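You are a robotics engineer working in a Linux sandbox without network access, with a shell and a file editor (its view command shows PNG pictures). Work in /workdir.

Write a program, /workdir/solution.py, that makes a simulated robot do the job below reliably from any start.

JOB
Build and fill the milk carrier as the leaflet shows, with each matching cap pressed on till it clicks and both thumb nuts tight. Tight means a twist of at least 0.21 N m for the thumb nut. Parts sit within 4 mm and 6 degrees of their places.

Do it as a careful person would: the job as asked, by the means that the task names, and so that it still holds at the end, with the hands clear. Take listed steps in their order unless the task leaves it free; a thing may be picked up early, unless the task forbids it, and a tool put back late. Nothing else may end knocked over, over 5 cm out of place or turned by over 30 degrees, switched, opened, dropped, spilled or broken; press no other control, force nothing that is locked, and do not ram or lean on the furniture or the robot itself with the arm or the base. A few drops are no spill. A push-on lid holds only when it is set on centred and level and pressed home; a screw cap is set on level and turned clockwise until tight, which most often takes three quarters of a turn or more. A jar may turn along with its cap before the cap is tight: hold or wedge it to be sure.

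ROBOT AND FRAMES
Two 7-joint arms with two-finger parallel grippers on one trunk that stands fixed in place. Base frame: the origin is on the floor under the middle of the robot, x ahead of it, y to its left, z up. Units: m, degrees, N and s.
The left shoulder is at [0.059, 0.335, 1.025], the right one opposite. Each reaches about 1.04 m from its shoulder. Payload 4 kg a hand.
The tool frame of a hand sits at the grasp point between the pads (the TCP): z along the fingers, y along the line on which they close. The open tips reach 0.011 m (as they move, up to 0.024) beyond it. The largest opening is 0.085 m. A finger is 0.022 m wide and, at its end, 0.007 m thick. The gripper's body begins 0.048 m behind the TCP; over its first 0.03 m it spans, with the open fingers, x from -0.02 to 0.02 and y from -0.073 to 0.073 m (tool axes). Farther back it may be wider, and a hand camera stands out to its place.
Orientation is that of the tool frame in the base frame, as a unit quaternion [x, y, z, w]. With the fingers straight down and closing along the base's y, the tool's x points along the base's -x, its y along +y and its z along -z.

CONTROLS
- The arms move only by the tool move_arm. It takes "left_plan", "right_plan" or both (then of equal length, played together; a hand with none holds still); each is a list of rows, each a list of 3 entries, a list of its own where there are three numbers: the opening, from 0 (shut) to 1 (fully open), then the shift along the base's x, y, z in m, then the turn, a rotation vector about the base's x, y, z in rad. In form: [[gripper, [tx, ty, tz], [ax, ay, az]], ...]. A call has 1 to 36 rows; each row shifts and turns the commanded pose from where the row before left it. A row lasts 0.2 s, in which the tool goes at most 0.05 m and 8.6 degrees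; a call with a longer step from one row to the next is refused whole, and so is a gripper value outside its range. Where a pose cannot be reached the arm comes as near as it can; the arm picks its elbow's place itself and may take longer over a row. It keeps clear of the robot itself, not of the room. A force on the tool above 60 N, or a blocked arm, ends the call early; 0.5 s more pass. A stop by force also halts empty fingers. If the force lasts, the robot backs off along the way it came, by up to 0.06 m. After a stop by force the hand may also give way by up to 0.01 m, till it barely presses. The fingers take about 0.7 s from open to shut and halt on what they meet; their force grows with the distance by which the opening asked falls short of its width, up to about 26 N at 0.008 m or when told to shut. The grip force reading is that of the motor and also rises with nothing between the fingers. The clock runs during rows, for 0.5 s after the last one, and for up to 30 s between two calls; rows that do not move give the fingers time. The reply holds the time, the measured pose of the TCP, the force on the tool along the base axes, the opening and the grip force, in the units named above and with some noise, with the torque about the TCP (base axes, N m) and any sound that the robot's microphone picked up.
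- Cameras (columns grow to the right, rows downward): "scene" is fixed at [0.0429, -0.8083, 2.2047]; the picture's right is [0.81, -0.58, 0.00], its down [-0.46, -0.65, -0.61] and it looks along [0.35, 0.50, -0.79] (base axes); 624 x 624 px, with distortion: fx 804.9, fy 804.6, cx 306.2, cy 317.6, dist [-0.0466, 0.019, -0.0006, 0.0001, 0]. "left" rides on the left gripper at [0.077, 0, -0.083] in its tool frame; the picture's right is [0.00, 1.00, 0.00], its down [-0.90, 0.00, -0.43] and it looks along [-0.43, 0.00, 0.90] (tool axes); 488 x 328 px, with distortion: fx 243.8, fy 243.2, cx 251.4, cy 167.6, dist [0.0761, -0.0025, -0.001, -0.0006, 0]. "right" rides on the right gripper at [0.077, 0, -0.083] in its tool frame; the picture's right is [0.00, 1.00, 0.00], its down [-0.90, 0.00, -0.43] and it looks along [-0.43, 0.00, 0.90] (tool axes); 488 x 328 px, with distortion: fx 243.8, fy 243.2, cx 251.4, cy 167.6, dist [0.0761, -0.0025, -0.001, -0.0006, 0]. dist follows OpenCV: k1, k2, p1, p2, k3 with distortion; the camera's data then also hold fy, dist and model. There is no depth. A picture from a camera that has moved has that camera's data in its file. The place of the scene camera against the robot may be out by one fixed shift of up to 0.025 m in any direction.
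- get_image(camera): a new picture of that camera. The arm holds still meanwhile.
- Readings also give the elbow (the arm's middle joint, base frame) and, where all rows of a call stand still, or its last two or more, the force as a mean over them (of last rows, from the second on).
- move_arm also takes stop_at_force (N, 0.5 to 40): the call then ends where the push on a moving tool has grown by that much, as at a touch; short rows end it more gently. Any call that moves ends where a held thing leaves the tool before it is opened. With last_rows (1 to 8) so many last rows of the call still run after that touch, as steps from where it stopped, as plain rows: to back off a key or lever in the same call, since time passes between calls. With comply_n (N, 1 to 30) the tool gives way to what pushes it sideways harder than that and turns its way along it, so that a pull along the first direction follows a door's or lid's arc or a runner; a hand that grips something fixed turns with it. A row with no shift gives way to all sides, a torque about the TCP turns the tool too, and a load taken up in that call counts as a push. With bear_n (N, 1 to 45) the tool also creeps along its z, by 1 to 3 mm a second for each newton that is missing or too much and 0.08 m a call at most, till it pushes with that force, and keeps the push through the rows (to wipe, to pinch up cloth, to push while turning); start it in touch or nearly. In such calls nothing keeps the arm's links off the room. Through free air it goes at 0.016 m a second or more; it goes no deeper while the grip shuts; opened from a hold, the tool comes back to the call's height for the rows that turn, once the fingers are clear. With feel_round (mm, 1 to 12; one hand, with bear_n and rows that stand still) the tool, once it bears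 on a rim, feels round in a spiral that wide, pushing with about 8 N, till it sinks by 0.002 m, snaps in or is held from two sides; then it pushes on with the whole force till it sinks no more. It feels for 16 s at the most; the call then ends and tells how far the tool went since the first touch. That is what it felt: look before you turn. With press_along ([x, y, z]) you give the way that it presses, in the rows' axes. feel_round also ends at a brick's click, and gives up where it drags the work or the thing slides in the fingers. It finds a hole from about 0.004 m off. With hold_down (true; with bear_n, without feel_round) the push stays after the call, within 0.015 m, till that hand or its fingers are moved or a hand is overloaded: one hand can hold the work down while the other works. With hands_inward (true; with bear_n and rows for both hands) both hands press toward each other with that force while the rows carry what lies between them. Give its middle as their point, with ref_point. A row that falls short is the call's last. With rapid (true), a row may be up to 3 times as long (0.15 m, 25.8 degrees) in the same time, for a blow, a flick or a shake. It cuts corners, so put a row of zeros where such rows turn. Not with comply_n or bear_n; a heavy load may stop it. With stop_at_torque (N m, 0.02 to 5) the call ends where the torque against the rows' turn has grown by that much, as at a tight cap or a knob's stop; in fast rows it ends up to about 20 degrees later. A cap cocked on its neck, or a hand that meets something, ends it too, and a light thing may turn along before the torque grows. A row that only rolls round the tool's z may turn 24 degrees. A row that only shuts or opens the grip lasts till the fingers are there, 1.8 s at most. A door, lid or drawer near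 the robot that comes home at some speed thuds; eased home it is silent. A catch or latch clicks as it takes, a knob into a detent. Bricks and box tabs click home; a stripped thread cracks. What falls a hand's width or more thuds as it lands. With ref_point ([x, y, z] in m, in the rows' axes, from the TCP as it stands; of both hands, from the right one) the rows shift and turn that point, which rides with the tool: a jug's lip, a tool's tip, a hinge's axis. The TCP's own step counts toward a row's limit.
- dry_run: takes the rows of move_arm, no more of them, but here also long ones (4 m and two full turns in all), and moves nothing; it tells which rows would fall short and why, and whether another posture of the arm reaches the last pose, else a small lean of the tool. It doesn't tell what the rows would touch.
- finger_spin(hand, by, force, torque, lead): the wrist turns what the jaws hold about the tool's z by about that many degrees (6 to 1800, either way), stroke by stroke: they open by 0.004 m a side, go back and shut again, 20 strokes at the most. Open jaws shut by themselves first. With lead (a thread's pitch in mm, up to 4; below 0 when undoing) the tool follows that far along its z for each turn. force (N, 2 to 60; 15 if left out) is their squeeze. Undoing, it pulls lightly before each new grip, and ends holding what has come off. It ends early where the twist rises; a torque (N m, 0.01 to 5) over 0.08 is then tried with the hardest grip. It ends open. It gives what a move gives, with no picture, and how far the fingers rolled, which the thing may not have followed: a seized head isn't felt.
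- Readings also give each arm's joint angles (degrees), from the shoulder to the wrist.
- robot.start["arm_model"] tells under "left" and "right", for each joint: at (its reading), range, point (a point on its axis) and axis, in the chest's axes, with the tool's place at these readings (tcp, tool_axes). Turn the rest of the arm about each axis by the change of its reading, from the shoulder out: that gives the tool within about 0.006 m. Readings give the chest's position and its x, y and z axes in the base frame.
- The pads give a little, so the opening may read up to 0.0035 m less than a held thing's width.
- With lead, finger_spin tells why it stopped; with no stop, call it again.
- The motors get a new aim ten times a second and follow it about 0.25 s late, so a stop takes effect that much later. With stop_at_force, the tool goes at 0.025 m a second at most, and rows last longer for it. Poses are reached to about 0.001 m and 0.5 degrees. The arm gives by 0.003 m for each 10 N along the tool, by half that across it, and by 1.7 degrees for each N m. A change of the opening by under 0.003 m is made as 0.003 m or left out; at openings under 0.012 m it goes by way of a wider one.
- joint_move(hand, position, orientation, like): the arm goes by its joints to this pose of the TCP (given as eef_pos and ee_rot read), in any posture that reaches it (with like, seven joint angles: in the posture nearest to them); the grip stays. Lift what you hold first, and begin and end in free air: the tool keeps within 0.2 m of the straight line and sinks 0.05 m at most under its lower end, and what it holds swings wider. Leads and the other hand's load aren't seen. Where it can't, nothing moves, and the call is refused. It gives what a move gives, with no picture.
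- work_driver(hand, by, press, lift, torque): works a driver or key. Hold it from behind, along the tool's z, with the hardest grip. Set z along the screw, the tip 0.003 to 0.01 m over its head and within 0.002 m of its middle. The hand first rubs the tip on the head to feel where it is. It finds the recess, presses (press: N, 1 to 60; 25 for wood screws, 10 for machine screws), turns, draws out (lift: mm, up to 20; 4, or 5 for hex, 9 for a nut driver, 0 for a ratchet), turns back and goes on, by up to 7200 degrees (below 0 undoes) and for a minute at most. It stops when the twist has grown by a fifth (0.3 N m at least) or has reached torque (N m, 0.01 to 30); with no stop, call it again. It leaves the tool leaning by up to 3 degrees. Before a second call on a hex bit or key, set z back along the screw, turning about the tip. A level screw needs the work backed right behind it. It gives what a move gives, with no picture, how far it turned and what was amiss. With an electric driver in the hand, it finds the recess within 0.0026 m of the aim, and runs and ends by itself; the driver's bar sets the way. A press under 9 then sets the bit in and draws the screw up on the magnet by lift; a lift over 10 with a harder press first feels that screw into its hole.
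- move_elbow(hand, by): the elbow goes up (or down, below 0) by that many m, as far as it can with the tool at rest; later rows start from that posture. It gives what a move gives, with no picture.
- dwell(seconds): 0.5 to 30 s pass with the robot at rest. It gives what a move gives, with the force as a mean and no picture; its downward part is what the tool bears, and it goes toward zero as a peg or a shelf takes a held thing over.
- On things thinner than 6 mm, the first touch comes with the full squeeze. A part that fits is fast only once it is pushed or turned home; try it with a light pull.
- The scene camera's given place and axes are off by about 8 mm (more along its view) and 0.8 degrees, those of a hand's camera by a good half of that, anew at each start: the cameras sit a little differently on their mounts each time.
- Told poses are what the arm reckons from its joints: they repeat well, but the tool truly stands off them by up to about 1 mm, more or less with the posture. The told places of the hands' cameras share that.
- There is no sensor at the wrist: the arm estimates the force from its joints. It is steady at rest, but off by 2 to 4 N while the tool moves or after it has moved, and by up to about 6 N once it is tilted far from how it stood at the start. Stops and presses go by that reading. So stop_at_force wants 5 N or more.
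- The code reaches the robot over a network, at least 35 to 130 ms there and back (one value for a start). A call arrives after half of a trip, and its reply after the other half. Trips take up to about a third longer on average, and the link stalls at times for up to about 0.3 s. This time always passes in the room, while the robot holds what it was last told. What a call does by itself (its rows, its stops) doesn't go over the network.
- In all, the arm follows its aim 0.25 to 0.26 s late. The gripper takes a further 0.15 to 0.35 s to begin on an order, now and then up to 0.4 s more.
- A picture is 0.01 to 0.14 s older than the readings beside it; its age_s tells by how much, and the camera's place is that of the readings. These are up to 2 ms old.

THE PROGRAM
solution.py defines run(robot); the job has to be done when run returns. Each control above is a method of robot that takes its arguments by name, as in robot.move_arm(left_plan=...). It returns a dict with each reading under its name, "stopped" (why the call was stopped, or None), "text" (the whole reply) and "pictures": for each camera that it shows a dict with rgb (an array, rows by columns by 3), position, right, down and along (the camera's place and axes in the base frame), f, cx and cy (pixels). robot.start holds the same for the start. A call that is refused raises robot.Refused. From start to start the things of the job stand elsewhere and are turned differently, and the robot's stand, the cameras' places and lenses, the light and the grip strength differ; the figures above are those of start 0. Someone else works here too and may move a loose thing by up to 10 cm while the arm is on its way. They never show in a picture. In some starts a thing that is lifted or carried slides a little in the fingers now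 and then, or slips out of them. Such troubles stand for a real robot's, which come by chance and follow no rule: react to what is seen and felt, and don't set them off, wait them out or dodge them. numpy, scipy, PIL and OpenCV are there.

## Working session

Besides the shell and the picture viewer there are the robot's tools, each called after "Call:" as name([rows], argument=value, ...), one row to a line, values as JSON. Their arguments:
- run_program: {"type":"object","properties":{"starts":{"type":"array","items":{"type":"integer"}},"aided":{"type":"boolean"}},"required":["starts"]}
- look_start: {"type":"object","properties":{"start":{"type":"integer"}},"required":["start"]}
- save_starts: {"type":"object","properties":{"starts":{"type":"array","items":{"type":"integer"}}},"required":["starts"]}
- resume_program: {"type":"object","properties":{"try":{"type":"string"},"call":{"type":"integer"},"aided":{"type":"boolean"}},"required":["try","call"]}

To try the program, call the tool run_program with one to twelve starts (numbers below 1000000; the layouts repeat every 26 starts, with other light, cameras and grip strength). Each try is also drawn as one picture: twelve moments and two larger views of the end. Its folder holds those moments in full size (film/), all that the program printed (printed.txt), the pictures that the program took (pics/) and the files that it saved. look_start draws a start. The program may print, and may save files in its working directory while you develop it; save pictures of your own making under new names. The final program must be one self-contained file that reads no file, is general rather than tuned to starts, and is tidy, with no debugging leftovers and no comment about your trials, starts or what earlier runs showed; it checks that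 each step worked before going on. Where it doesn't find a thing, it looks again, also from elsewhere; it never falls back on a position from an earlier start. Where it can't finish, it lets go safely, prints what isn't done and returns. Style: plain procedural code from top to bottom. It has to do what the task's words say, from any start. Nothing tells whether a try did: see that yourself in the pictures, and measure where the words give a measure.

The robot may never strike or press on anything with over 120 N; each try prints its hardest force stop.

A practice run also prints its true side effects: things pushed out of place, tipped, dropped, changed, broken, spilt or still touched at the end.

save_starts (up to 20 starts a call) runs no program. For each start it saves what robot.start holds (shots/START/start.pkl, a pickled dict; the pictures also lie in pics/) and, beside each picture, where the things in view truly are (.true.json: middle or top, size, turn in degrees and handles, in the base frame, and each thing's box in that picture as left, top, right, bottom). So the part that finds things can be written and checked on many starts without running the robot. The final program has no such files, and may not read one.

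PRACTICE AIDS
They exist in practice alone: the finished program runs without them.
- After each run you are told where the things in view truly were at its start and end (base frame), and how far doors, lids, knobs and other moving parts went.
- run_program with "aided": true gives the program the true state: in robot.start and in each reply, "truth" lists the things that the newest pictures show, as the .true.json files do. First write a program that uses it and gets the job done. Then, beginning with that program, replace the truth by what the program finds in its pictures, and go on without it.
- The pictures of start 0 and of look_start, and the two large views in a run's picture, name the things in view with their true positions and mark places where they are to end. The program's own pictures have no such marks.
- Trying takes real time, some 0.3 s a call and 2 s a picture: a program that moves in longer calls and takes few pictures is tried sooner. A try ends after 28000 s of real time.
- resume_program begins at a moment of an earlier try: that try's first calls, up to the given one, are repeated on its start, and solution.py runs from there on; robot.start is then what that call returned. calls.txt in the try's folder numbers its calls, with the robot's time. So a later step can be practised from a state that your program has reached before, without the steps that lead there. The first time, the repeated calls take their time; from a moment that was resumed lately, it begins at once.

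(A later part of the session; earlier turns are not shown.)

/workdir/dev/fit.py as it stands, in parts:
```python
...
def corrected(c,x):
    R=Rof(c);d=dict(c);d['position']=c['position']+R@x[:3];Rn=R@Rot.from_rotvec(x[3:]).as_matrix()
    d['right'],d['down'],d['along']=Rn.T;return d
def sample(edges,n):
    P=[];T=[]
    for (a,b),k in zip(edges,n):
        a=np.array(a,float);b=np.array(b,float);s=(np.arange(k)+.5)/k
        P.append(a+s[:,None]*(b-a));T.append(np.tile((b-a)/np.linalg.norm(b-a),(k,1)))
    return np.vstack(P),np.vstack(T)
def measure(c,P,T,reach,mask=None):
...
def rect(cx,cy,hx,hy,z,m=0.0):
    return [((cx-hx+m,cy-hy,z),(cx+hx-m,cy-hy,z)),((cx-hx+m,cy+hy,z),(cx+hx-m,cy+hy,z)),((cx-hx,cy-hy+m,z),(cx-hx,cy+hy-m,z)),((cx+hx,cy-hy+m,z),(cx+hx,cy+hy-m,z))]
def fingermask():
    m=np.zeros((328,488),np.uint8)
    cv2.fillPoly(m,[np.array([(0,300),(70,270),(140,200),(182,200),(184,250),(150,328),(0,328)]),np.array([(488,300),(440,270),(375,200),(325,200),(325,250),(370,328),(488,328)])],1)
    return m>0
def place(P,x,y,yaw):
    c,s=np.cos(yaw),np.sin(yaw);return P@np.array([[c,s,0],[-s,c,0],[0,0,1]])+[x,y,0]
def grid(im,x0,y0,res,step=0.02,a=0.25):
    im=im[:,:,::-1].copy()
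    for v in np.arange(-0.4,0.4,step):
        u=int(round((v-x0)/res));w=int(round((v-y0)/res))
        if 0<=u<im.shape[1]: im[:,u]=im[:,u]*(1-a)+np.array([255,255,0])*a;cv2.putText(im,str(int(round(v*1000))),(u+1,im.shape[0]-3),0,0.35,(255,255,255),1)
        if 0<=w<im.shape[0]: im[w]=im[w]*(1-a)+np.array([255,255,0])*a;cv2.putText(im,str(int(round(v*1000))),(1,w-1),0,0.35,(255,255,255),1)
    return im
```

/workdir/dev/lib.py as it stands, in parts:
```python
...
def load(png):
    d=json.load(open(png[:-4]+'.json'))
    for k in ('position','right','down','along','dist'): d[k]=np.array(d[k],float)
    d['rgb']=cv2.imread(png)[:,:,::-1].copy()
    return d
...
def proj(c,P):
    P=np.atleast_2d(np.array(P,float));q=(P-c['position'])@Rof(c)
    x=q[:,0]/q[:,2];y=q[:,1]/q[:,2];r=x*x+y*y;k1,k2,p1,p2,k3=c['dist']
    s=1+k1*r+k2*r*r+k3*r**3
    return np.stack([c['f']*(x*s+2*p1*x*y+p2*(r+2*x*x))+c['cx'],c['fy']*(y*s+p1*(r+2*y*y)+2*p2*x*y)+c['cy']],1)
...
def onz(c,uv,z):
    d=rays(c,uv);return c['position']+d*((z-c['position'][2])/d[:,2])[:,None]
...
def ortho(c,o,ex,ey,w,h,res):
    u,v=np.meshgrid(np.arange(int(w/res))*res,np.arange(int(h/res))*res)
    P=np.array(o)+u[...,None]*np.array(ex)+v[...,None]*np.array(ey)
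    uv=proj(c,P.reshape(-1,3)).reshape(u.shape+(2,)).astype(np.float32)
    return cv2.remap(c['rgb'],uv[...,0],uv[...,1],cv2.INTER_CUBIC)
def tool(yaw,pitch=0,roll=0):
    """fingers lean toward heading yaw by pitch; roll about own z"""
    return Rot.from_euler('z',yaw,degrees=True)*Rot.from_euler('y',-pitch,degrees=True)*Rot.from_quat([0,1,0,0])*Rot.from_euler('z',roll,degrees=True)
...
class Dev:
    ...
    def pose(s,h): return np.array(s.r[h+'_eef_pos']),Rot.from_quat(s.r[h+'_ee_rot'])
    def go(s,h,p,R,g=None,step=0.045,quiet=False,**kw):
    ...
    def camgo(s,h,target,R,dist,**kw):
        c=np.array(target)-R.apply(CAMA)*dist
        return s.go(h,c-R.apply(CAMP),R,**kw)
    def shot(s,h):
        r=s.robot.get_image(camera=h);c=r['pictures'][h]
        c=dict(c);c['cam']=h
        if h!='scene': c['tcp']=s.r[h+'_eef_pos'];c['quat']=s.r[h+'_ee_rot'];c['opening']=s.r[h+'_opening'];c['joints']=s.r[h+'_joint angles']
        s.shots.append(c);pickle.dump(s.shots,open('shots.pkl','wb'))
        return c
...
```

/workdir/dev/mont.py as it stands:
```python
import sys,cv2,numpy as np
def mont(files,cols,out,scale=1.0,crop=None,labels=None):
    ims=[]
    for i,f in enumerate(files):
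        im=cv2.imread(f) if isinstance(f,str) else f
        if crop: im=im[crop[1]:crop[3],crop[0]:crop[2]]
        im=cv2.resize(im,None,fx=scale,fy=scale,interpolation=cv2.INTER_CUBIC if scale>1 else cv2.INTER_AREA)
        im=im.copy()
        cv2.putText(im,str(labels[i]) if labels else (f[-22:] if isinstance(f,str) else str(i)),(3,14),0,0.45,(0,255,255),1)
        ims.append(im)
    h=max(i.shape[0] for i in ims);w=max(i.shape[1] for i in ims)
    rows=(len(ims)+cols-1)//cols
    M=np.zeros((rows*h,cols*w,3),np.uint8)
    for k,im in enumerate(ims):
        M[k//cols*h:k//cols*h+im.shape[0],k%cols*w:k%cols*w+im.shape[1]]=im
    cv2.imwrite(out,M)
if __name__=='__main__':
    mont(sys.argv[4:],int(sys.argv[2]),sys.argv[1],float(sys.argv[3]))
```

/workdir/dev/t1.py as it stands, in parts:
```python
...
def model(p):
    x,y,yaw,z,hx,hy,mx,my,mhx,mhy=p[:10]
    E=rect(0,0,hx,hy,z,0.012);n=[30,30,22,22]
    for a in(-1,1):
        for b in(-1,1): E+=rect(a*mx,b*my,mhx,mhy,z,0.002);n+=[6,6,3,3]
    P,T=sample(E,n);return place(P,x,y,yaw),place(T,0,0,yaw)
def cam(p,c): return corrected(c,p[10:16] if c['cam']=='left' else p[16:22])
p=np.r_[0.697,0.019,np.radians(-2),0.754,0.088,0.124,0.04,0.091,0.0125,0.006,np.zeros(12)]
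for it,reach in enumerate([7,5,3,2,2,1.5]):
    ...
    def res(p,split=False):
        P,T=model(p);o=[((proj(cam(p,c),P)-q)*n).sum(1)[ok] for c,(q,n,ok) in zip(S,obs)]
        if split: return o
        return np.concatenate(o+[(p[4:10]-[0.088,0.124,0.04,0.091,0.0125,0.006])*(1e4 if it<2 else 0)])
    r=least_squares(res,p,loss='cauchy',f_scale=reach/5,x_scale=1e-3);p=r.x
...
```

View /workdir/dev/m1.png

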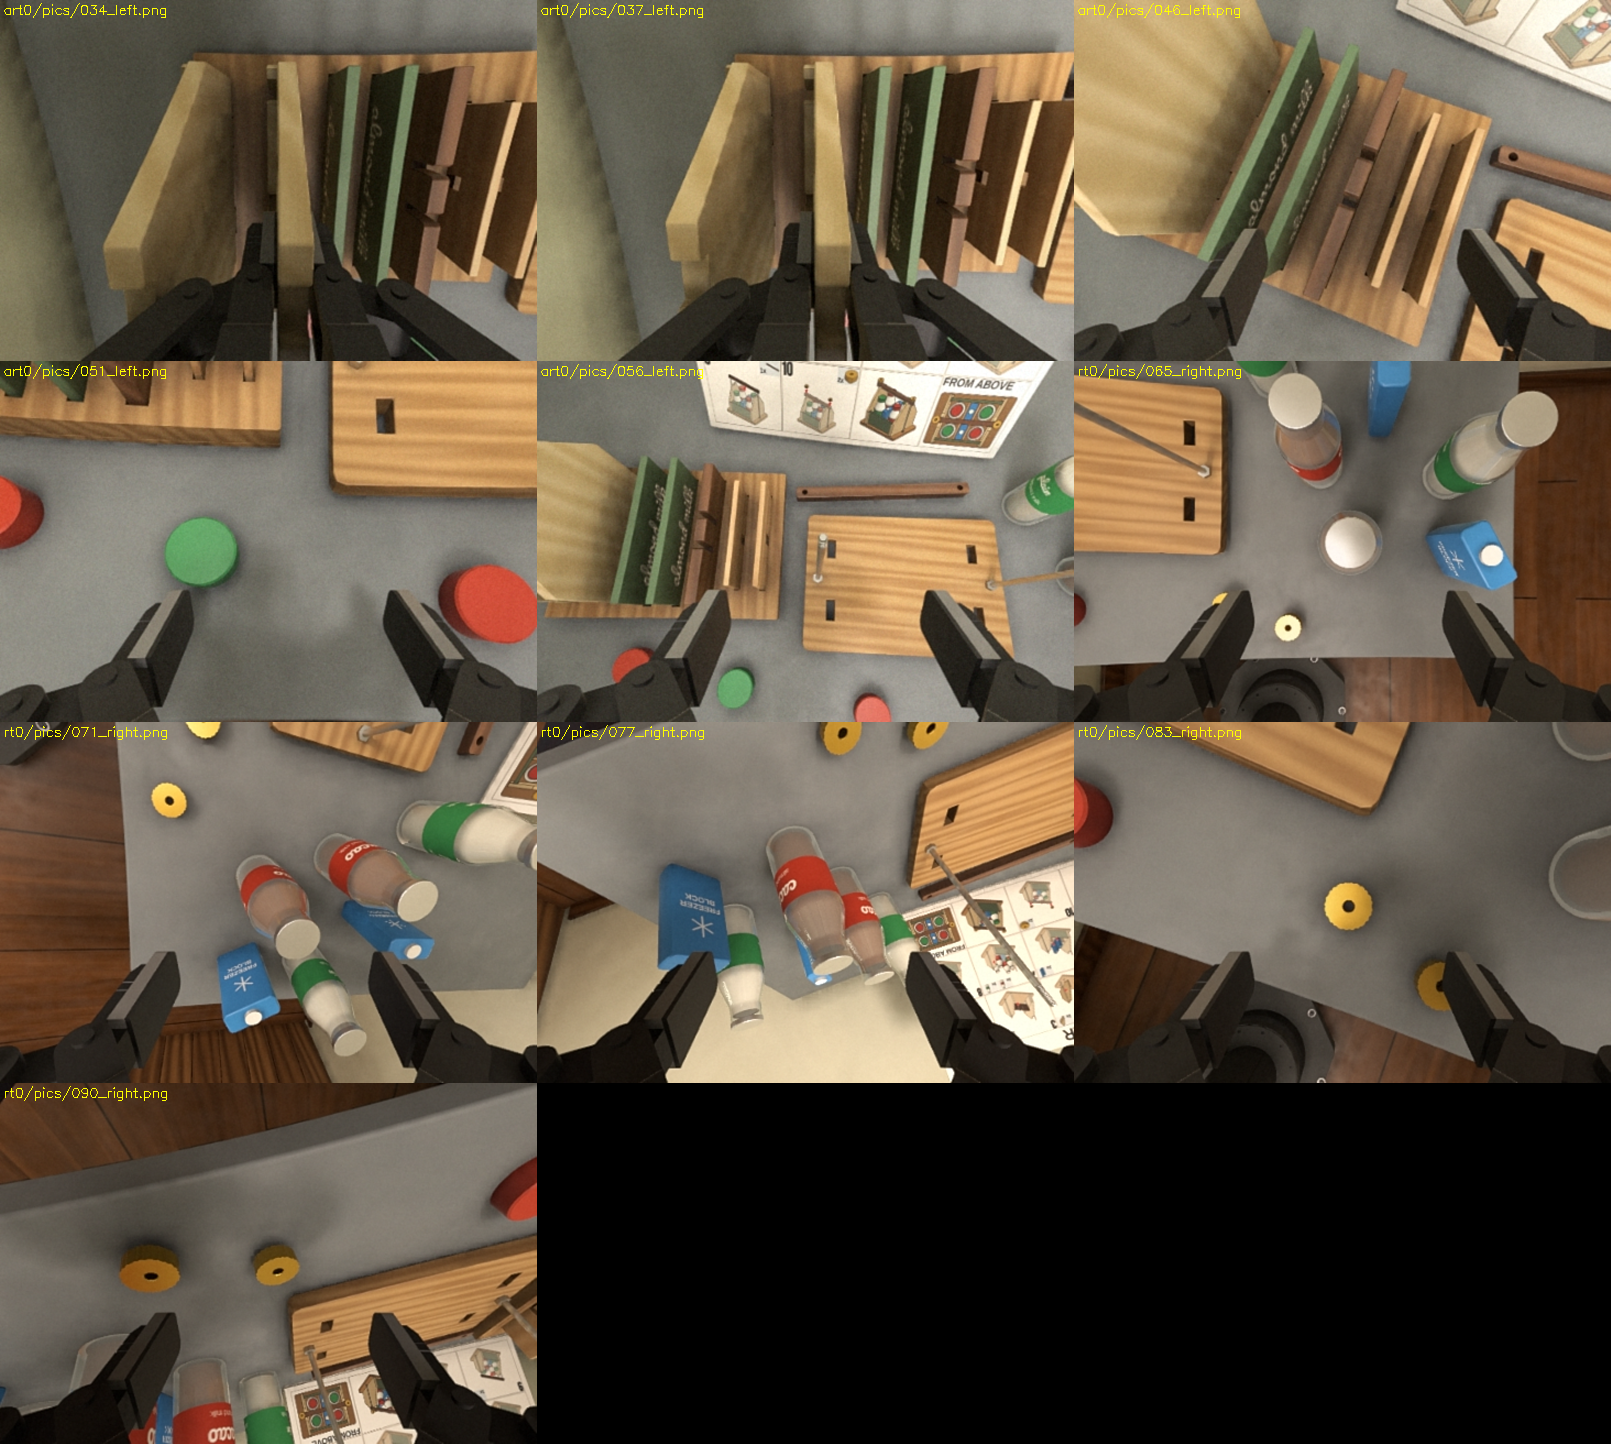

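```bash
cd /workdir; cat > dev/t2.py <<'E'
import sys; sys.path.insert(0,'dev')
from fit import *
from mont import mont
cal=pickle.load(open('dev/cal0.pkl','rb'))
def L(r): return [corrected(s,cal[s['cam']]) for s in pickle.load(open(f'runs/{r}_start0/shots.pkl','rb')) if s['cam']!='scene']
A,B,C=L('005'),L('006'),L('009');M=fingermask()
def fit(views,model,p,reaches=(4,3,2,1.5)):
    p=np.array(p,float)
    for reach in reaches:
        P,T=model(p);obs=[measure(c,P,T,reach,M) for c in views]
        f=lambda p:np.concatenate([((proj(c,model(p)[0])-q)*n).sum(1)[ok] for c,(q,n,ok) in zip(views,obs)])
        r=least_squares(f,p,loss='cauchy',f_scale=reach/5,x_scale=1e-3);p=r.x
    return np.round(p*1000,1),round(np.median(abs(r.fun)),2),len(r.fun)
a=np.linspace(0,2*np.pi,40,endpoint=False)
circ=lambda p:(np.c_[p[0]+p[3]*np.cos(a),p[1]+p[3]*np.sin(a),p[2]+0*a],np.c_[-np.sin(a),np.cos(a),0*a])
if __name__=='__main__':
    print(onz(C[3],[(201/1.1,(550-361)/1.1)],0.756))
    p=onz(C[3],[(201/1.1,(550-361)/1.1)],0.756)[0]
    print('cap',fit([C[3],A[2],A[5],A[6],A[13]]+B[7:13],circ,[p[0],p[1],0.756,0.02]))
    print('nut',fit([C[8],C[9],C[6]],circ,[0.549,-0.106,0.756,0.014]))
    print('nut hole',fit([C[8],C[9]],circ,[0.549,-0.106,0.756,0.0035],(3,2,1.5)))
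    print('bottle',fit([C[5],C[6],C[7]],circ,[0.617,-0.241,0.88,0.018]))
    ims=[]
    def side(c,p,w,h,res,step):
        d=np.array(p)-c['position'];d[2]=0;d/=np.linalg.norm(d);ex=np.array([d[1],-d[0],0])
        return grid(ortho(c,np.array(p)-ex*w/2+[0,0,h],ex,[0,0,-1],w,h+0.01,res),-w/2,-h,res,step)
    s=corrected(pickle.load(open('runs/007_start0/shots.pkl','rb'))[0],cal['left'])
    ims.append(side(C[7],[0.617,-0.241,0.74],0.09,0.155,0.0003,0.01))
    ims.append(side(C[9],[0.549,-0.106,0.74],0.04,0.04,0.0001,0.005))
    ims.append(side(A[11],[0.701,0.1285,0.87],0.04,0.1,0.0002,0.01))
    ims.append(side(A[12],[0.701,0.1285,0.90],0.04,0.07,0.00015,0.01))
    ims.append(grid(ortho(A[4],[0.826-0.025,0.037+0.135,0.756],[1,0,0],[0,-1,0],0.05,0.07,0.00015),-0.025,-0.135,0.00015,0.005))
    H=max(i.shape[0] for i in ims);cv2.imwrite('dev/m1.png',np.hstack([np.pad(i,((0,H-i.shape[0]),(0,4),(0,0))) for i in ims]))
    cv2.imwrite('dev/m2.png',np.hstack([grid(ortho(A[3],[0.751-0.1,0.264+0.1,0.805],[1,0,0],[0,-1,0],0.2,0.2,0.0003),-0.1,-0.1,0.0003,0.01),grid(ortho(A[11],[0.751-0.1,0.264+0.006,0.9],[1,-0.017,0],[0,0,-1],0.2,0.2,0.0003),-0.1,-0.16,0.0003,0.01)]))
E
python3 dev/t2.py
```

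```text
[[0.5735 0.2241 0.756 ]]
cap (array([573.3, 223.9, 756.2,  19.7]), np.float64(0.39), 294)
nut (array([ 548.3, -105.3,  757.9,   13.9]), np.float64(0.23), 94)
nut hole (array([ 548.2, -106.1,  757.3,    3.5]), np.float64(0.14), 78)
bottle (array([ 617.5, -240.5,  881.8,   16.5]), np.float64(0.39), 120)
```

View /workdir/dev/m1.png

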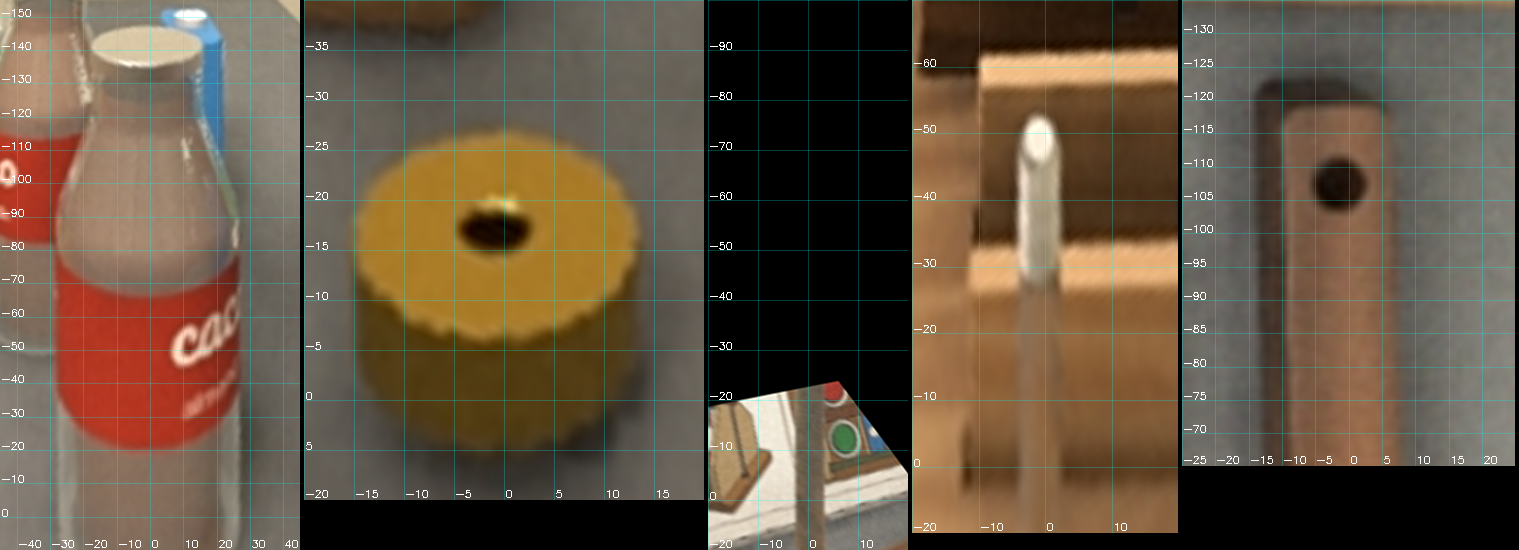

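```bash
cd /workdir
cat > solution.py <<'E'
import sys,time; sys.path.insert(0,'/workdir/dev')
from lib import *
def run(robot):
    D=Dev(robot);q=dict(quiet=True);t0=time.time()
    fl=[t for t in robot.start['truth'] if t['name']=='carrier floor'][0];ld=[t for t in robot.start['truth'] if t['name']=='long divider'][0]
    H=round(ld['yaw']/45)*45;F=np.array(fl['centre']);F[2]=0.75
    ex=np.array([np.cos(np.radians(H)),np.sin(np.radians(H)),0]);ey=np.array([-ex[1],ex[0],0])
    plan={0:{'right':[-0.42,-0.16],'left':[0.33,0.1]},-45:{'right':[-0.42,-0.16,0.1,0.33]},45:{'right':[-0.5],'left':[0.33,0.1,-0.16]}}[H]
    for h,s in (('left',-1),('right',1)):
        if h not in plan: continue
        p=D.pose(h)[0];p[2]=1.1
        D.go(h,p,tool(0),**q);D.go(h,p,tool(0,10,s*90),**q);D.go(h,p,tool(0,25,s*180),**q);home=p.copy()
        for o in plan[h]:
            D.camgo(h,F+ey*o-ex*0.03,tool(H,27,180),0.45,**q);D.still(h,1);D.shot(h)
        sh=np.array([0.059,-s*0.335,0]);az=np.degrees(np.arctan2(*(F-sh)[1::-1]));far=np.linalg.norm((F-sh)[:2])>0.85
        for roll,pit in ((110,25),(180,35),(250,25)):
            D.camgo(h,F,tool(az,pit+25*far,roll),0.38+0.14*far,**q);D.still(h,1);D.shot(h)
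        D.go(h,home+[0,-s*0.1,0.03],tool(0,25,180),**q)
    print('t',round(time.time()-t0),D.r['clock'],time.strftime('%X'))
E
```

```text
(no output)
```

Call:
run_program(starts=[1,2,3,8,15], aided=true)

```text
start 1: the program ran to its end; ended at 53 s after 38 calls; force stops 0; side effects: none; picture: runs/010_start1/film.png
truly, at the start (base frame, m): carrier floor middle [0.714, -0.01, 0.844], turned -94.0 degrees; end board middle [0.765, 0.395, 0.835], turned -95.0 degrees; side board middle [0.757, 0.304, 0.78], turned -5.0 degrees; short divider middle [0.749, 0.198, 0.775], turned -95.0 degrees; freezer block middle [0.537, 0.012, 0.792], turned -137.0 degrees; end board middle [0.761, 0.347, 0.835], turned -95.0 degrees; side board middle [0.755, 0.27, 0.78], turned -5.0 degrees; short divider middle [0.746, 0.167, 0.775], turned -95.0 degrees; freezer block middle [0.756, -0.21, 0.792], turned 126.0 degrees; long divider middle [0.752, 0.234, 0.775], turned -5.0 degrees; handle bar middle [0.861, -0.057, 0.748], turned -92.0 degrees; plain milk bottle middle [0.632, -0.219, 0.81], turned -82.0 degrees; cacao milk bottle middle [0.566, -0.312, 0.81], turned 36.0 degrees; cacao milk bottle middle [0.806, -0.325, 0.81], turned -79.0 degrees; plain milk bottle middle [0.644, -0.402, 0.81], turned -4.0 degrees; thumb nut middle [0.569, 0.09, 0.748], turned -23.0 degrees
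truly, at the end (base frame, m): carrier floor middle [0.714, -0.01, 0.844], turned -94.0 degrees; end board middle [0.765, 0.395, 0.835], turned -95.0 degrees; side board middle [0.757, 0.304, 0.78], turned -5.0 degrees; short divider middle [0.749, 0.198, 0.775], turned -95.0 degrees; freezer block middle [0.537, 0.012, 0.792], turned -137.0 degrees; end board middle [0.761, 0.347, 0.835], turned -95.0 degrees; side board middle [0.755, 0.27, 0.78], turned -5.0 degrees; short divider middle [0.746, 0.167, 0.775], turned -95.0 degrees; freezer block middle [0.756, -0.21, 0.792], turned 126.0 degrees; long divider middle [0.752, 0.234, 0.775], turned -5.0 degrees; handle bar middle [0.861, -0.057, 0.748], turned -92.0 degrees; plain milk bottle middle [0.632, -0.219, 0.81], turned -82.0 degrees; cacao milk bottle middle [0.566, -0.312, 0.81], turned 36.0 degrees; cacao milk bottle middle [0.806, -0.325, 0.81], turned -79.0 degrees; plain milk bottle middle [0.644, -0.402, 0.81], turned -4.0 degrees; thumb nut middle [0.508, -0.399, 0.748], turned -177.0 degrees
t 45 53.4 11:41:26

start 2: the program ran to its end; ended at 39 s after 38 calls; force stops 0; side effects: none; picture: runs/010_start2/film.png
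truly, at the start (base frame, m): carrier floor middle [0.709, -0.08, 0.844], turned -89.0 degrees; end board middle [0.696, 0.335, 0.835], turned -88.0 degrees; side board middle [0.699, 0.244, 0.78], turned 2.0 degrees; short divider middle [0.703, 0.139, 0.775], turned -88.0 degrees; freezer block middle [0.574, -0.255, 0.792], turned 35.0 degrees; end board middle [0.698, 0.287, 0.835], turned -88.0 degrees; side board middle [0.701, 0.21, 0.78], turned 2.0 degrees; short divider middle [0.704, 0.107, 0.775], turned -88.0 degrees; freezer block middle [0.683, -0.357, 0.792], turned 18.0 degrees; long divider middle [0.702, 0.175, 0.775], turned 2.0 degrees; handle bar middle [0.882, -0.102, 0.748], turned -93.0 degrees; plain milk bottle middle [0.77, -0.306, 0.81], turned -171.0 degrees; cacao milk bottle middle [0.675, -0.448, 0.81], turned 50.0 degrees; cacao milk bottle middle [0.574, -0.391, 0.81], turned -102.0 degrees; plain milk bottle middle [0.559, -0.495, 0.81], turned 145.0 degrees; thumb nut middle [0.503, -0.208, 0.748], turned 30.0 degrees
truly, at the end (base frame, m): carrier floor middle [0.709, -0.08, 0.844], turned -89.0 degrees; end board middle [0.696, 0.335, 0.835], turned -88.0 degrees; side board middle [0.699, 0.244, 0.78], turned 2.0 degrees; short divider middle [0.703, 0.139, 0.775], turned -88.0 degrees; freezer block middle [0.574, -0.255, 0.792], turned 35.0 degrees; end board middle [0.698, 0.287, 0.835], turned -88.0 degrees; side board middle [0.701, 0.21, 0.78], turned 2.0 degrees; short divider middle [0.704, 0.107, 0.775], turned -88.0 degrees; freezer block middle [0.683, -0.357, 0.792], turned 18.0 degrees; long divider middle [0.702, 0.175, 0.775], turned 2.0 degrees; handle bar middle [0.882, -0.102, 0.748], turned -93.0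 degrees; plain milk bottle middle [0.77, -0.306, 0.81], turned -171.0 degrees; cacao milk bottle middle [0.675, -0.448, 0.81], turned 50.0 degrees; cacao milk bottle middle [0.574, -0.391, 0.81], turned -102.0 degrees; plain milk bottle middle [0.559, -0.495, 0.81], turned 145.0 degrees; thumb nut middle [0.503, -0.208, 0.748], turned 30.0 degrees
t 39 38.8 11:40:56

start 3: the program ran to its end; ended at 39 s after 38 calls; force stops 0; side effects: none; picture: runs/010_start3/film.png
truly, at the start (base frame, m): carrier floor middle [0.718, -0.091, 0.844], turned -86.0 degrees; end board middle [0.705, 0.333, 0.835], turned -102.0 degrees; side board middle [0.687, 0.244, 0.78], turned -12.0 degrees; short divider middle [0.665, 0.14, 0.775], turned -102.0 degrees; freezer block middle [0.679, -0.439, 0.792], turned 2.0 degrees; end board middle [0.695, 0.286, 0.835], turned -102.0 degrees; side board middle [0.68, 0.211, 0.78], turned -12.0 degrees; short divider middle [0.659, 0.109, 0.775], turned -102.0 degrees; freezer block middle [0.517, -0.092, 0.792], turned -112.0 degrees; long divider middle [0.672, 0.176, 0.775], turned -12.0 degrees; handle bar middle [0.854, -0.038, 0.748], turned -97.0 degrees; plain milk bottle middle [0.627, -0.284, 0.81], turned 5.0 degrees; cacao milk bottle middle [0.77, -0.391, 0.81], turned -37.0 degrees; cacao milk bottle middle [0.582, -0.395, 0.81], turned 68.0 degrees; plain milk bottle middle [0.521, -0.486, 0.81], turned -41.0 degrees; thumb nut middle [0.582, -0.119, 0.748], turned 149.0 degrees
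truly, at the end (base frame, m): carrier floor middle [0.718, -0.091, 0.844], turned -86.0 degrees; end board middle [0.705, 0.333, 0.835], turned -102.0 degrees; side board middle [0.687, 0.244, 0.78], turned -12.0 degrees; short divider middle [0.665, 0.14, 0.775], turned -102.0 degrees; freezer block middle [0.679, -0.439, 0.792], turned 2.0 degrees; end board middle [0.695, 0.286, 0.835], turned -102.0 degrees; side board middle [0.68, 0.211, 0.78], turned -12.0 degrees; short divider middle [0.659, 0.109, 0.775], turned -102.0 degrees; freezer block middle [0.517, -0.092, 0.792], turned -112.0 degrees; long divider middle [0.672, 0.176, 0.775], turned -12.0 degrees; handle bar middle [0.854, -0.038, 0.748], turned -97.0 degrees; plain milk bottle middle [0.627, -0.284, 0.81], turned 5.0 degrees; cacao milk bottle middle [0.77, -0.391, 0.81], turned -37.0 degrees; cacao milk bottle middle [0.582, -0.395, 0.81], turned 68.0 degrees; plain milk bottle middle [0.521, -0.486, 0.81], turned -41.0 degrees; thumb nut middle [0.582, -0.119, 0.748], turned 149.0 degrees
t 39 38.9 11:41:01

start 8: the program ran to its end; ended at 21 s after 25 calls; force stops 0; side effects: none; picture: runs/010_start8/film.png
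truly, at the start (base frame, m): carrier floor middle [0.405, -0.589, 0.844], turned -135.0 degrees; end board middle [0.706, -0.318, 0.835], turned -137.0 degrees; side board middle [0.639, -0.38, 0.78], turned -47.0 degrees; short divider middle [0.561, -0.451, 0.775], turned -137.0 degrees; freezer block middle [0.111, -0.663, 0.792], turned -4.0 degrees; end board middle [0.671, -0.351, 0.835], turned -137.0 degrees; side board middle [0.614, -0.403, 0.78], turned -47.0 degrees; short divider middle [0.537, -0.473, 0.775], turned -137.0 degrees; freezer block middle [0.193, -0.558, 0.792], turned 149.0 degrees; long divider middle [0.587, -0.427, 0.775], turned -47.0 degrees; handle bar middle [0.426, -0.784, 0.748], turned 44.0 degrees; plain milk bottle middle [0.072, -0.873, 0.81], turned -10.0 degrees; cacao milk bottle middle [0.038, -0.745, 0.81], turned -135.0 degrees; cacao milk bottle middle [0.27, -0.758, 0.81], turned -137.0 degrees; plain milk bottle middle [0.272, -0.932, 0.81], turned 118.0 degrees; thumb nut middle [0.358, -0.413, 0.748], turned -123.0 degrees
truly, at the end (base frame, m): carrier floor middle [0.405, -0.589, 0.844], turned -135.0 degrees; end board middle [0.706, -0.318, 0.835], turned -137.0 degrees; side board middle [0.639, -0.38, 0.78], turned -47.0 degrees; short divider middle [0.561, -0.451, 0.775], turned -137.0 degrees; freezer block middle [0.111, -0.663, 0.792], turned -4.0 degrees; end board middle [0.671, -0.351, 0.835], turned -137.0 degrees; side board middle [0.614, -0.403, 0.78], turned -47.0 degrees; short divider middle [0.537, -0.473, 0.775], turned -137.0 degrees; freezer block middle [0.193, -0.558, 0.792], turned 149.0 degrees; long divider middle [0.587, -0.427, 0.775], turned -47.0 degrees; handle bar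 middle [0.426, -0.784, 0.748], turned 44.0 degrees; plain milk bottle middle [0.072, -0.873, 0.81], turned -10.0 degrees; cacao milk bottle middle [0.038, -0.745, 0.81], turned -135.0 degrees; cacao milk bottle middle [0.27, -0.758, 0.81], turned -137.0 degrees; plain milk bottle middle [0.272, -0.932, 0.81], turned 118.0 degrees; thumb nut middle [0.358, -0.413, 0.748], turned -123.0 degrees
t 23 20.7 11:40:45

start 15: the program ran to its end; ended at 39 s after 38 calls; force stops 0; side effects: none; picture: runs/010_start15/film.png
truly, at the start (base frame, m): carrier floor middle [0.624, 0.441, 0.844], turned -45.0 degrees; end board middle [0.356, 0.735, 0.835], turned -44.0 degrees; side board middle [0.421, 0.672, 0.78], turned 46.0 degrees; short divider middle [0.497, 0.598, 0.775], turned -44.0 degrees; freezer block middle [0.578, 0.31, 0.792], turned -149.0 degrees; end board middle [0.39, 0.702, 0.835], turned -44.0 degrees; side board middle [0.445, 0.648, 0.78], turned 46.0 degrees; short divider middle [0.519, 0.575, 0.775], turned -44.0 degrees; freezer block middle [0.666, 0.151, 0.792], turned -158.0 degrees; long divider middle [0.471, 0.623, 0.775], turned 46.0 degrees; handle bar middle [0.698, 0.601, 0.748], turned -49.0 degrees; plain milk bottle middle [0.743, 0.2, 0.81], turned 163.0 degrees; cacao milk bottle middle [0.937, 0.211, 0.81], turned -48.0 degrees; cacao milk bottle middle [0.782, 0.067, 0.81], turned -141.0 degrees; plain milk bottle middle [0.873, 0.394, 0.81], turned -179.0 degrees; thumb nut middle [0.692, 0.274, 0.748], turned -35.0 degrees
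truly, at the end (base frame, m): carrier floor middle [0.624, 0.441, 0.844], turned -45.0 degrees; end board middle [0.356, 0.735, 0.835], turned -44.0 degrees; side board middle [0.421, 0.672, 0.78], turned 46.0 degrees; short divider middle [0.497, 0.598, 0.775], turned -44.0 degrees; freezer block middle [0.578, 0.31, 0.792], turned -149.0 degrees; end board middle [0.39, 0.702, 0.835], turned -44.0 degrees; side board middle [0.445, 0.648, 0.78], turned 46.0 degrees; short divider middle [0.519, 0.575, 0.775], turned -44.0 degrees; freezer block middle [0.666, 0.151, 0.792], turned -158.0 degrees; long divider middle [0.471, 0.623, 0.775], turned 46.0 degrees; handle bar middle [0.698, 0.601, 0.748], turned -49.0 degrees; plain milk bottle middle [0.743, 0.2, 0.81], turned 163.0 degrees; cacao milk bottle middle [0.937, 0.211, 0.81], turned -48.0 degrees; cacao milk bottle middle [0.782, 0.067, 0.81], turned -141.0 degrees; plain milk bottle middle [0.873, 0.394, 0.81], turned -179.0 degrees; thumb nut middle [0.692, 0.274, 0.748], turned -35.0 degrees
t 40 38.8 11:40:59
```

```bash
cd /workdir; python3 - <<'E'
import sys; sys.path.insert(0,'dev')
from fit import *
from mont import mont
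ims=[]
for s,idx in ((1,(0,1,6,5)),(3,(0,1,6,5)),(8,(3,2,1,0)),(15,(0,1,2,6))):
    S=pickle.load(open(f'runs/010_start{s}/shots.pkl','rb'))
    ims+=[S[i]['rgb'][:,:,::-1] for i in idx]
mont(ims,4,'dev/m1.png',0.85)
E
```

```text
(no output)
```

View /workdir/dev/m1.png

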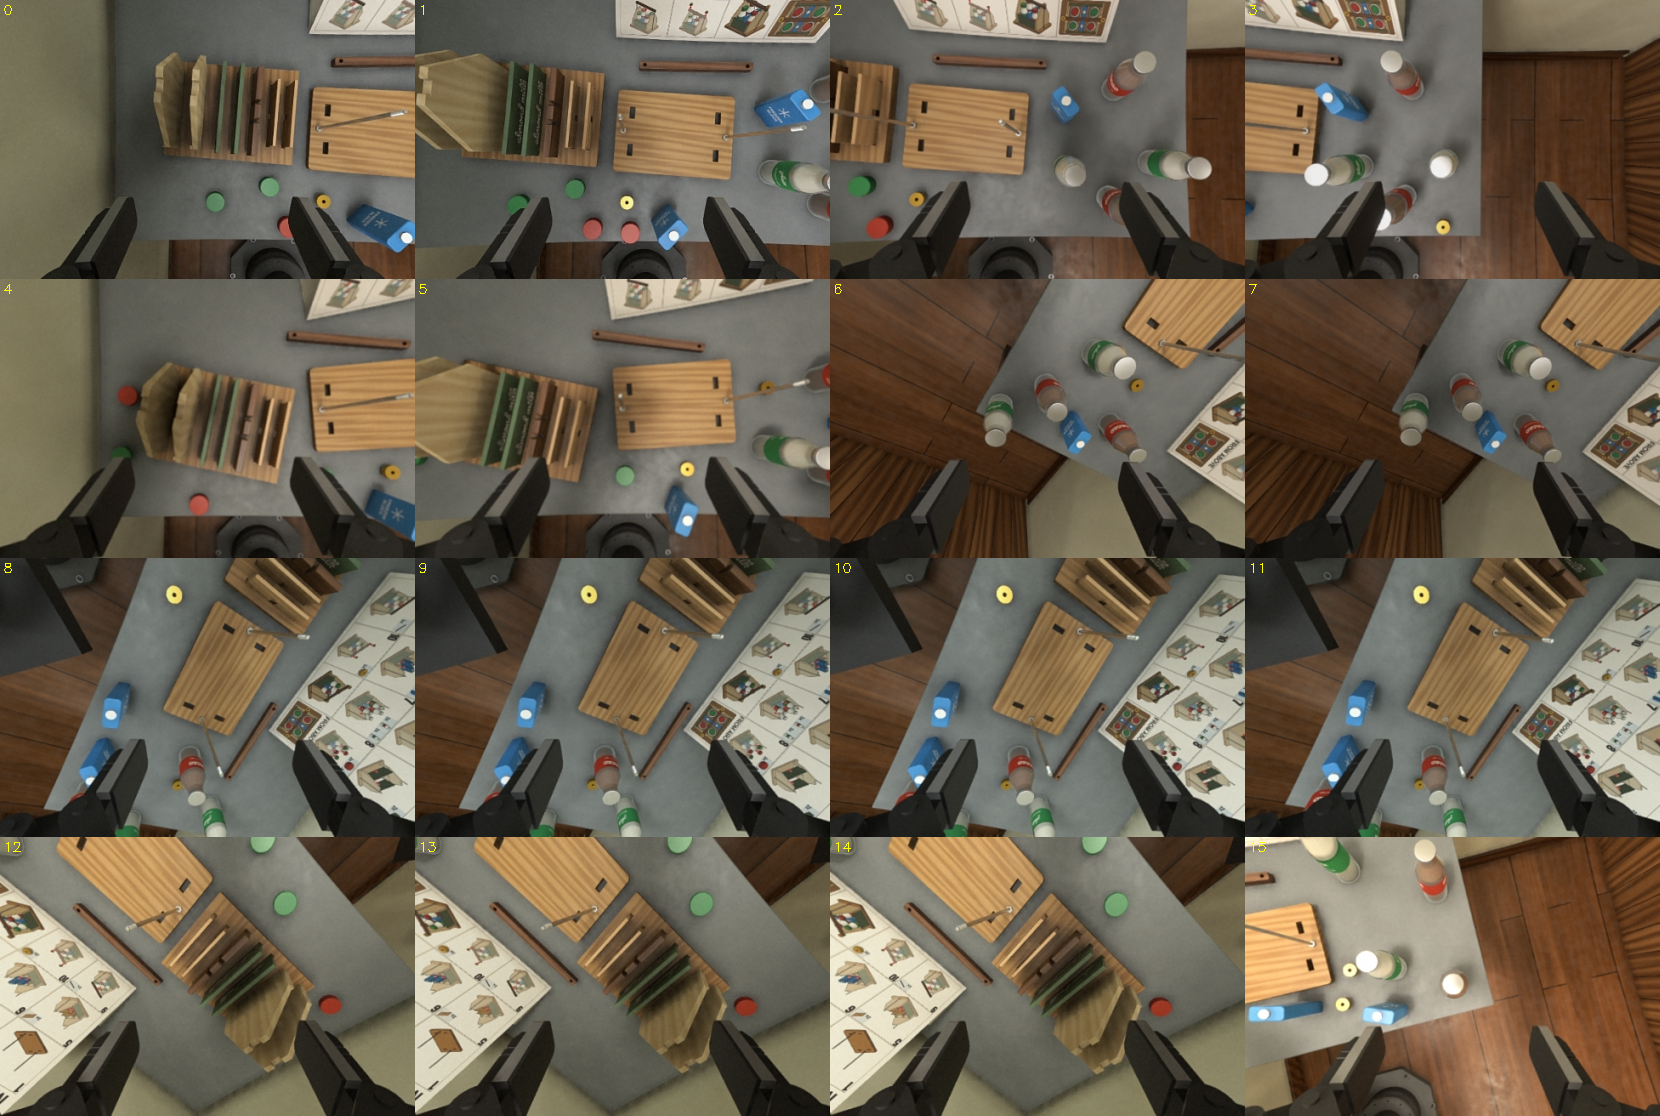

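```bash
cd /workdir; python3 - <<'E'
import sys; sys.path.insert(0,'dev')
from fit import *
from mont import mont
for s in (3,8,15):
    S=pickle.load(open(f'runs/010_start{s}/shots.pkl','rb'))
    st=pickle.load(open(f'shots/{s}/start.pkl','rb'));print(st['left_joint angles'],st['right_joint angles'])
    for c in S[::3]: print(s,c['cam'],c['tcp'],c['joints'])
for s in range(26):
    st=pickle.load(open(f'shots/{s}/start.pkl','rb'));print(s,st['left_joint angles'],st['right_joint angles'],st['left_ee_rot'],st['right_ee_rot']) if s%2 else 0
mont([sorted(glob.glob(f'runs/010_start{s}/film/*'))[-1] for s in (3,8,15)],3,'dev/m1.png',0.8)
E
```

```text
[38.9, 16.4, -4.3, 87.1, 1.2, 76.5, 136.8] [39.4, 36.8, 75.8, 90.6, -36.1, 81.1, -140.4]
3 left [0.6463, 0.2396, 1.0905] [25.5, 20.4, 20.6, 80.4, -3.9, 53.5, -6.1]
3 left [0.6531, -0.0496, 1.0124] [34.0, 33.5, 2.9, 76.7, -3.9, 35.1, 3.4]
3 right [0.506, -0.3693, 1.0969] [37.4, 55.3, 120.1, 83.5, -62.2, 117.0, -175.5]
3 right [0.5053, -0.3667, 1.0937] [37.9, 56.2, 121.2, 84.9, -62.9, 117.2, -175.2]
[40.9, 25.0, -11.8, 80.5, 5.1, 75.1, 127.1] [-7.7, 5.7, 28.7, 106.3, -2.9, 68.8, -142.7]
8 right [0.3317, -0.5219, 1.0975] [15.7, 50.3, 132.5, 103.3, -49.8, 116.9, -175.5]
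8 right [0.3293, -0.5226, 1.095] [14.9, 51.0, 133.4, 104.3, -50.2, 117.3, -175.4]
8 right [0.3282, -0.5223, 1.0906] [14.8, 51.2, 133.9, 105.9, -50.6, 117.0, -175.6]
[-5.8, 19.8, 34.2, 95.9, -11.8, 68.0, -137.1] [51.4, 26.5, 1.1, 75.6, -0.5, 77.9, 129.6]
15 left [0.4196, 0.5451, 1.0985] [13.8, 53.9, 123.1, 89.8, -60.1, 117.2, -175.5]
15 left [0.4183, 0.5441, 1.0959] [13.9, 53.9, 123.4, 91.2, -60.5, 116.9, -175.7]
15 right [0.7551, 0.0406, 1.0933] [27.7, 60.7, 19.8, 2.3, -21.3, 90.4, 3.7]
15 right [0.5804, 0.1459, 1.0365] [32.8, 29.1, -5.5, 91.2, -44.4, 15.5, -13.7]
1 [17.3, 21.8, -21.7, 74.1, 7.9, 85.7, 141.9] [-50.3, 36.6, -90.5, 91.5, 36.7, 89.1, 139.0] [0.0, 1.0, 0.0, 0.0] [0.001, 1.0, 0.0, 0.0]
3 [38.9, 16.4, -4.3, 87.1, 1.2, 76.5, 136.8] [39.4, 36.8, 75.8, 90.6, -36.1, 81.1, -140.4] [0.0, 1.0, 0.0, 0.0] [0.0, 1.0, 0.0, 0.0]
5 [7.4, 20.9, -30.9, 82.6, 10.7, 79.5, 141.4] [-33.9, 37.3, -77.7, 87.6, 36.5, 84.5, 135.2] [0.0, 1.0, 0.0, 0.0] [0.001, 1.0, 0.0, 0.0]
7 [8.0, 35.4, -31.1, 74.2, 18.0, 75.1, 141.1] [-52.4, 37.6, -92.7, 92.9, 37.4, 89.3, 138.5] [0.0, 1.0, 0.0, 0.001] [0.0, 1.0, 0.001, 0.0]
9 [-2.6, 28.2, -35.4, 76.4, 16.1, 80.4, 147.8] [-26.4, 27.2, -53.8, 91.9, 22.7, 72.6, 148.6] [0.0, 1.0, 0.0, 0.0] [0.0, 1.0, 0.0, -0.001]
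11 [-4.1, 29.1, -35.3, 82.8, 17.1, 73.3, 147.4] [-39.7, 36.2, -81.7, 88.2, 35.8, 86.6, 137.3] [0.0, 1.0, 0.0, 0.001] [0.002, 1.0, 0.0, 0.0]
13 [21.3, 23.8, -19.7, 71.3, 7.9, 86.1, 140.0] [29.6, 23.7, 55.9, 87.8, -19.8, 79.0, -152.2] [0.0, 1.0, 0.0, 0.0] [0.0, 1.0, 0.0, 0.001]
15 [-5.8, 19.8, 34.2, 95.9, -11.8, 68.0, -137.1] [51.4, 26.5, 1.1, 75.6, -0.5, 77.9, 129.6] [-0.001, 1.0, 0.0, 0.0] [0.0, 1.0, -0.001, 0.0]
17 [-1.6, 14.6, -31.9, 87.2, 7.7, 80.5, 149.3] [-19.9, 36.8, -53.6, 80.1, 29.6, 77.7, 145.7] [-0.001, 1.0, 0.0, 0.0] [0.0, 1.0, 0.0, 0.0]
19 [46.8, 37.4, 1.9, 44.9, -1.1, 97.8, 134.7] [-1.6, 2.3, 24.5, 101.7, -1.0, 76.2, -153.6] [0.001, 1.0, 0.0, 0.0] [-0.001, 1.0, 0.0, 0.0]
21 [-9.1, 12.1, -36.9, 87.1, 7.3, 83.2, 152.0] [-2.0, 19.5, -41.1, 80.6, 12.7, 84.5, 141.5] [0.0, 1.0, 0.0, 0.0] [-0.001, 1.0, 0.001, 0.001]
23 [42.2, 26.5, -11.5, 80.2, 5.2, 73.8, 125.9] [-10.7, 25.4, 30.9, 82.1, -13.1, 76.1, -137.7] [-0.002, 1.0, -0.001, -0.001] [0.0, 1.0, 0.001, 0.0]
25 [39.4, 23.9, -12.1, 82.3, 5.0, 74.4, 128.1] [-11.6, 26.7, 32.5, 77.9, -14.2, 79.3, -136.1] [0.0, 1.0, 0.0, 0.0] [0.0, 1.0, 0.0, 0.0]
```

View /workdir/dev/m1.png

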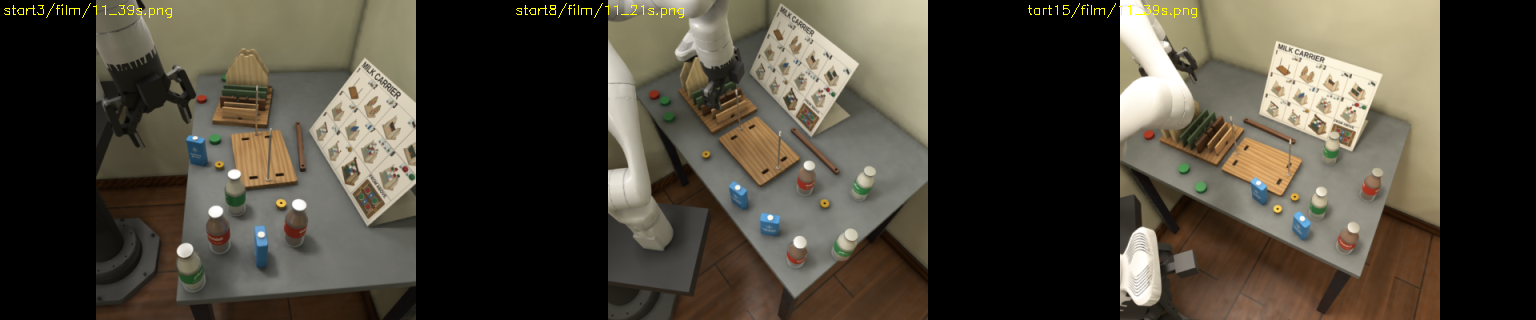

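```bash
cd /workdir; sed -i 's/p=np.r_\[0.697,0.019,np.radians(-2),0.754/p=np.r_[0.697,0.019,np.radians(-2),0.756/; s/return np.concatenate(o+\[/return np.concatenate(o+[[(p[3]-0.756)*1e6],/' dev/t1.py; python3 dev/t1.py | head -2; cat > dev/t3.py <<'E'
import sys; sys.path.insert(0,'dev')
from t2 import *
D=L('007');E=L('008')
V=[A[i] for i in (0,1,2,3,4,5,6)]+[C[2]]
def m_ld(p):
    E=rect(0,0,p[3],p[4],p[5],0.001);P,T=sample(E,[30,30,2,2]);return place(P,*p[:3]),place(T,0,0,p[2])
r=fit([A[3],A[4],A[2],C[2]],m_ld,[0.751,0.264,-0.02,0.0855,0.006,0.805]);print('long',r);o=r[0][:3]/1000
def loc(f,n):
    def m(p):
        P,T=sample(f(p),n);return place(P,*o),place(T,0,0,o[2])
    return m
for y,hx,hy,z in((-0.068,0.064,0.003,0.805),(-0.036,0.064,0.003,0.805),(0.036,0.0855,0.004,0.815),(0.070,0.0855,0.004,0.815)):
    print(fit([A[3],A[4],A[2],C[2]],loc(lambda p:rect(*p,0.001),[30,30,2,2]),[0,y,hx,hy,z],(3,2,1.5)))
print(onz(A[3],[((1350-781)/1.6,(608-525)/1.6),((1340-781)/1.6,(968-525)/1.6)],0.76)-[o[0],o[1],0],onz(A[0],[(360/1.6,140/1.6),(354/1.6,375/1.6)],0.76)-[o[0],o[1],0])
print('rack',fit([A[0],A[1],A[2],A[3],A[4],A[5]],loc(lambda p:rect(*p,0.003),[40,40,30,30]),[0,0.05,0.095,0.135,0.76],(6,4,3,2,1.5)))
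ex=np.array([np.cos(o[2]),np.sin(o[2]),0]);ey=np.array([-ex[1],ex[0],0]);O=np.array([o[0],o[1],0])
i1=grid(ortho(A[3],O+[0,0,0.805]-ex*0.04+ey*0.015,ex,-ey,0.08,0.03,0.0001),-0.04,-0.015,0.0001,0.005)
i2=grid(ortho(A[12],O+[0,0,0.815]-ex*0.04-ey*0.006,ex,[0,0,-1],0.08,0.03,0.0001),-0.04,-0.01,0.0001,0.005)
i3=grid(ortho(A[1],O+[0,0,0.924]-ex*0.04+ey*0.125,ex,-ey,0.08,0.03,0.0001),-0.04,-0.125,0.0001,0.005)
i4=grid(ortho(A[5],O+[0,0,0.934]-ex*0.04+ey*0.105,ex,[0,0,-1],0.08,0.03,0.0001),-0.04,-0.01,0.0001,0.005)
mont([i1,i2,i3,i4],2,'dev/m1.png')
E
python3 dev/t3.py
```

```text
{'x': 0.69799, 'y': 0.01958, 'yaw': -0.03021, 'z': 0.756, 'hx': 0.08781, 'hy': 0.12373, 'mx': 0.03998, 'my': 0.09097, 'mhx': 0.01245, 'mhy': 0.00558}
[-5.6028  0.523  -0.9376 -8.3284  4.2416 -6.3542] [ 1.7074  2.2874 -2.6877 -0.4423  2.9113 -9.145 ]
long (array([752.4, 264.4, -20.2,  86. ,   5.7, 802.8]), np.float64(0.27), 222)
(array([  0.4, -68.7,  64.8,   2.9, 801.7]), np.float64(0.18), 203)
(array([  0.7, -36.2,  64.4,   2.9, 801.6]), np.float64(0.17), 242)
(array([  1.1,  36.5,  85.9,   3.7, 812.3]), np.float64(0.27), 222)
(array([  0.7,  70.7,  85.4,   3.8, 812.4]), np.float64(0.26), 217)
[[ 0.0984 -0.0896  0.76  ]
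 [-0.1003 -0.0862  0.76  ]] [[ 0.1023  0.1774  0.76  ]
 [-0.0957  0.1817  0.76  ]]
rack (array([  0.7,  46.4, 100.4, 136. , 757.6]), np.float64(0.34), 438)
```

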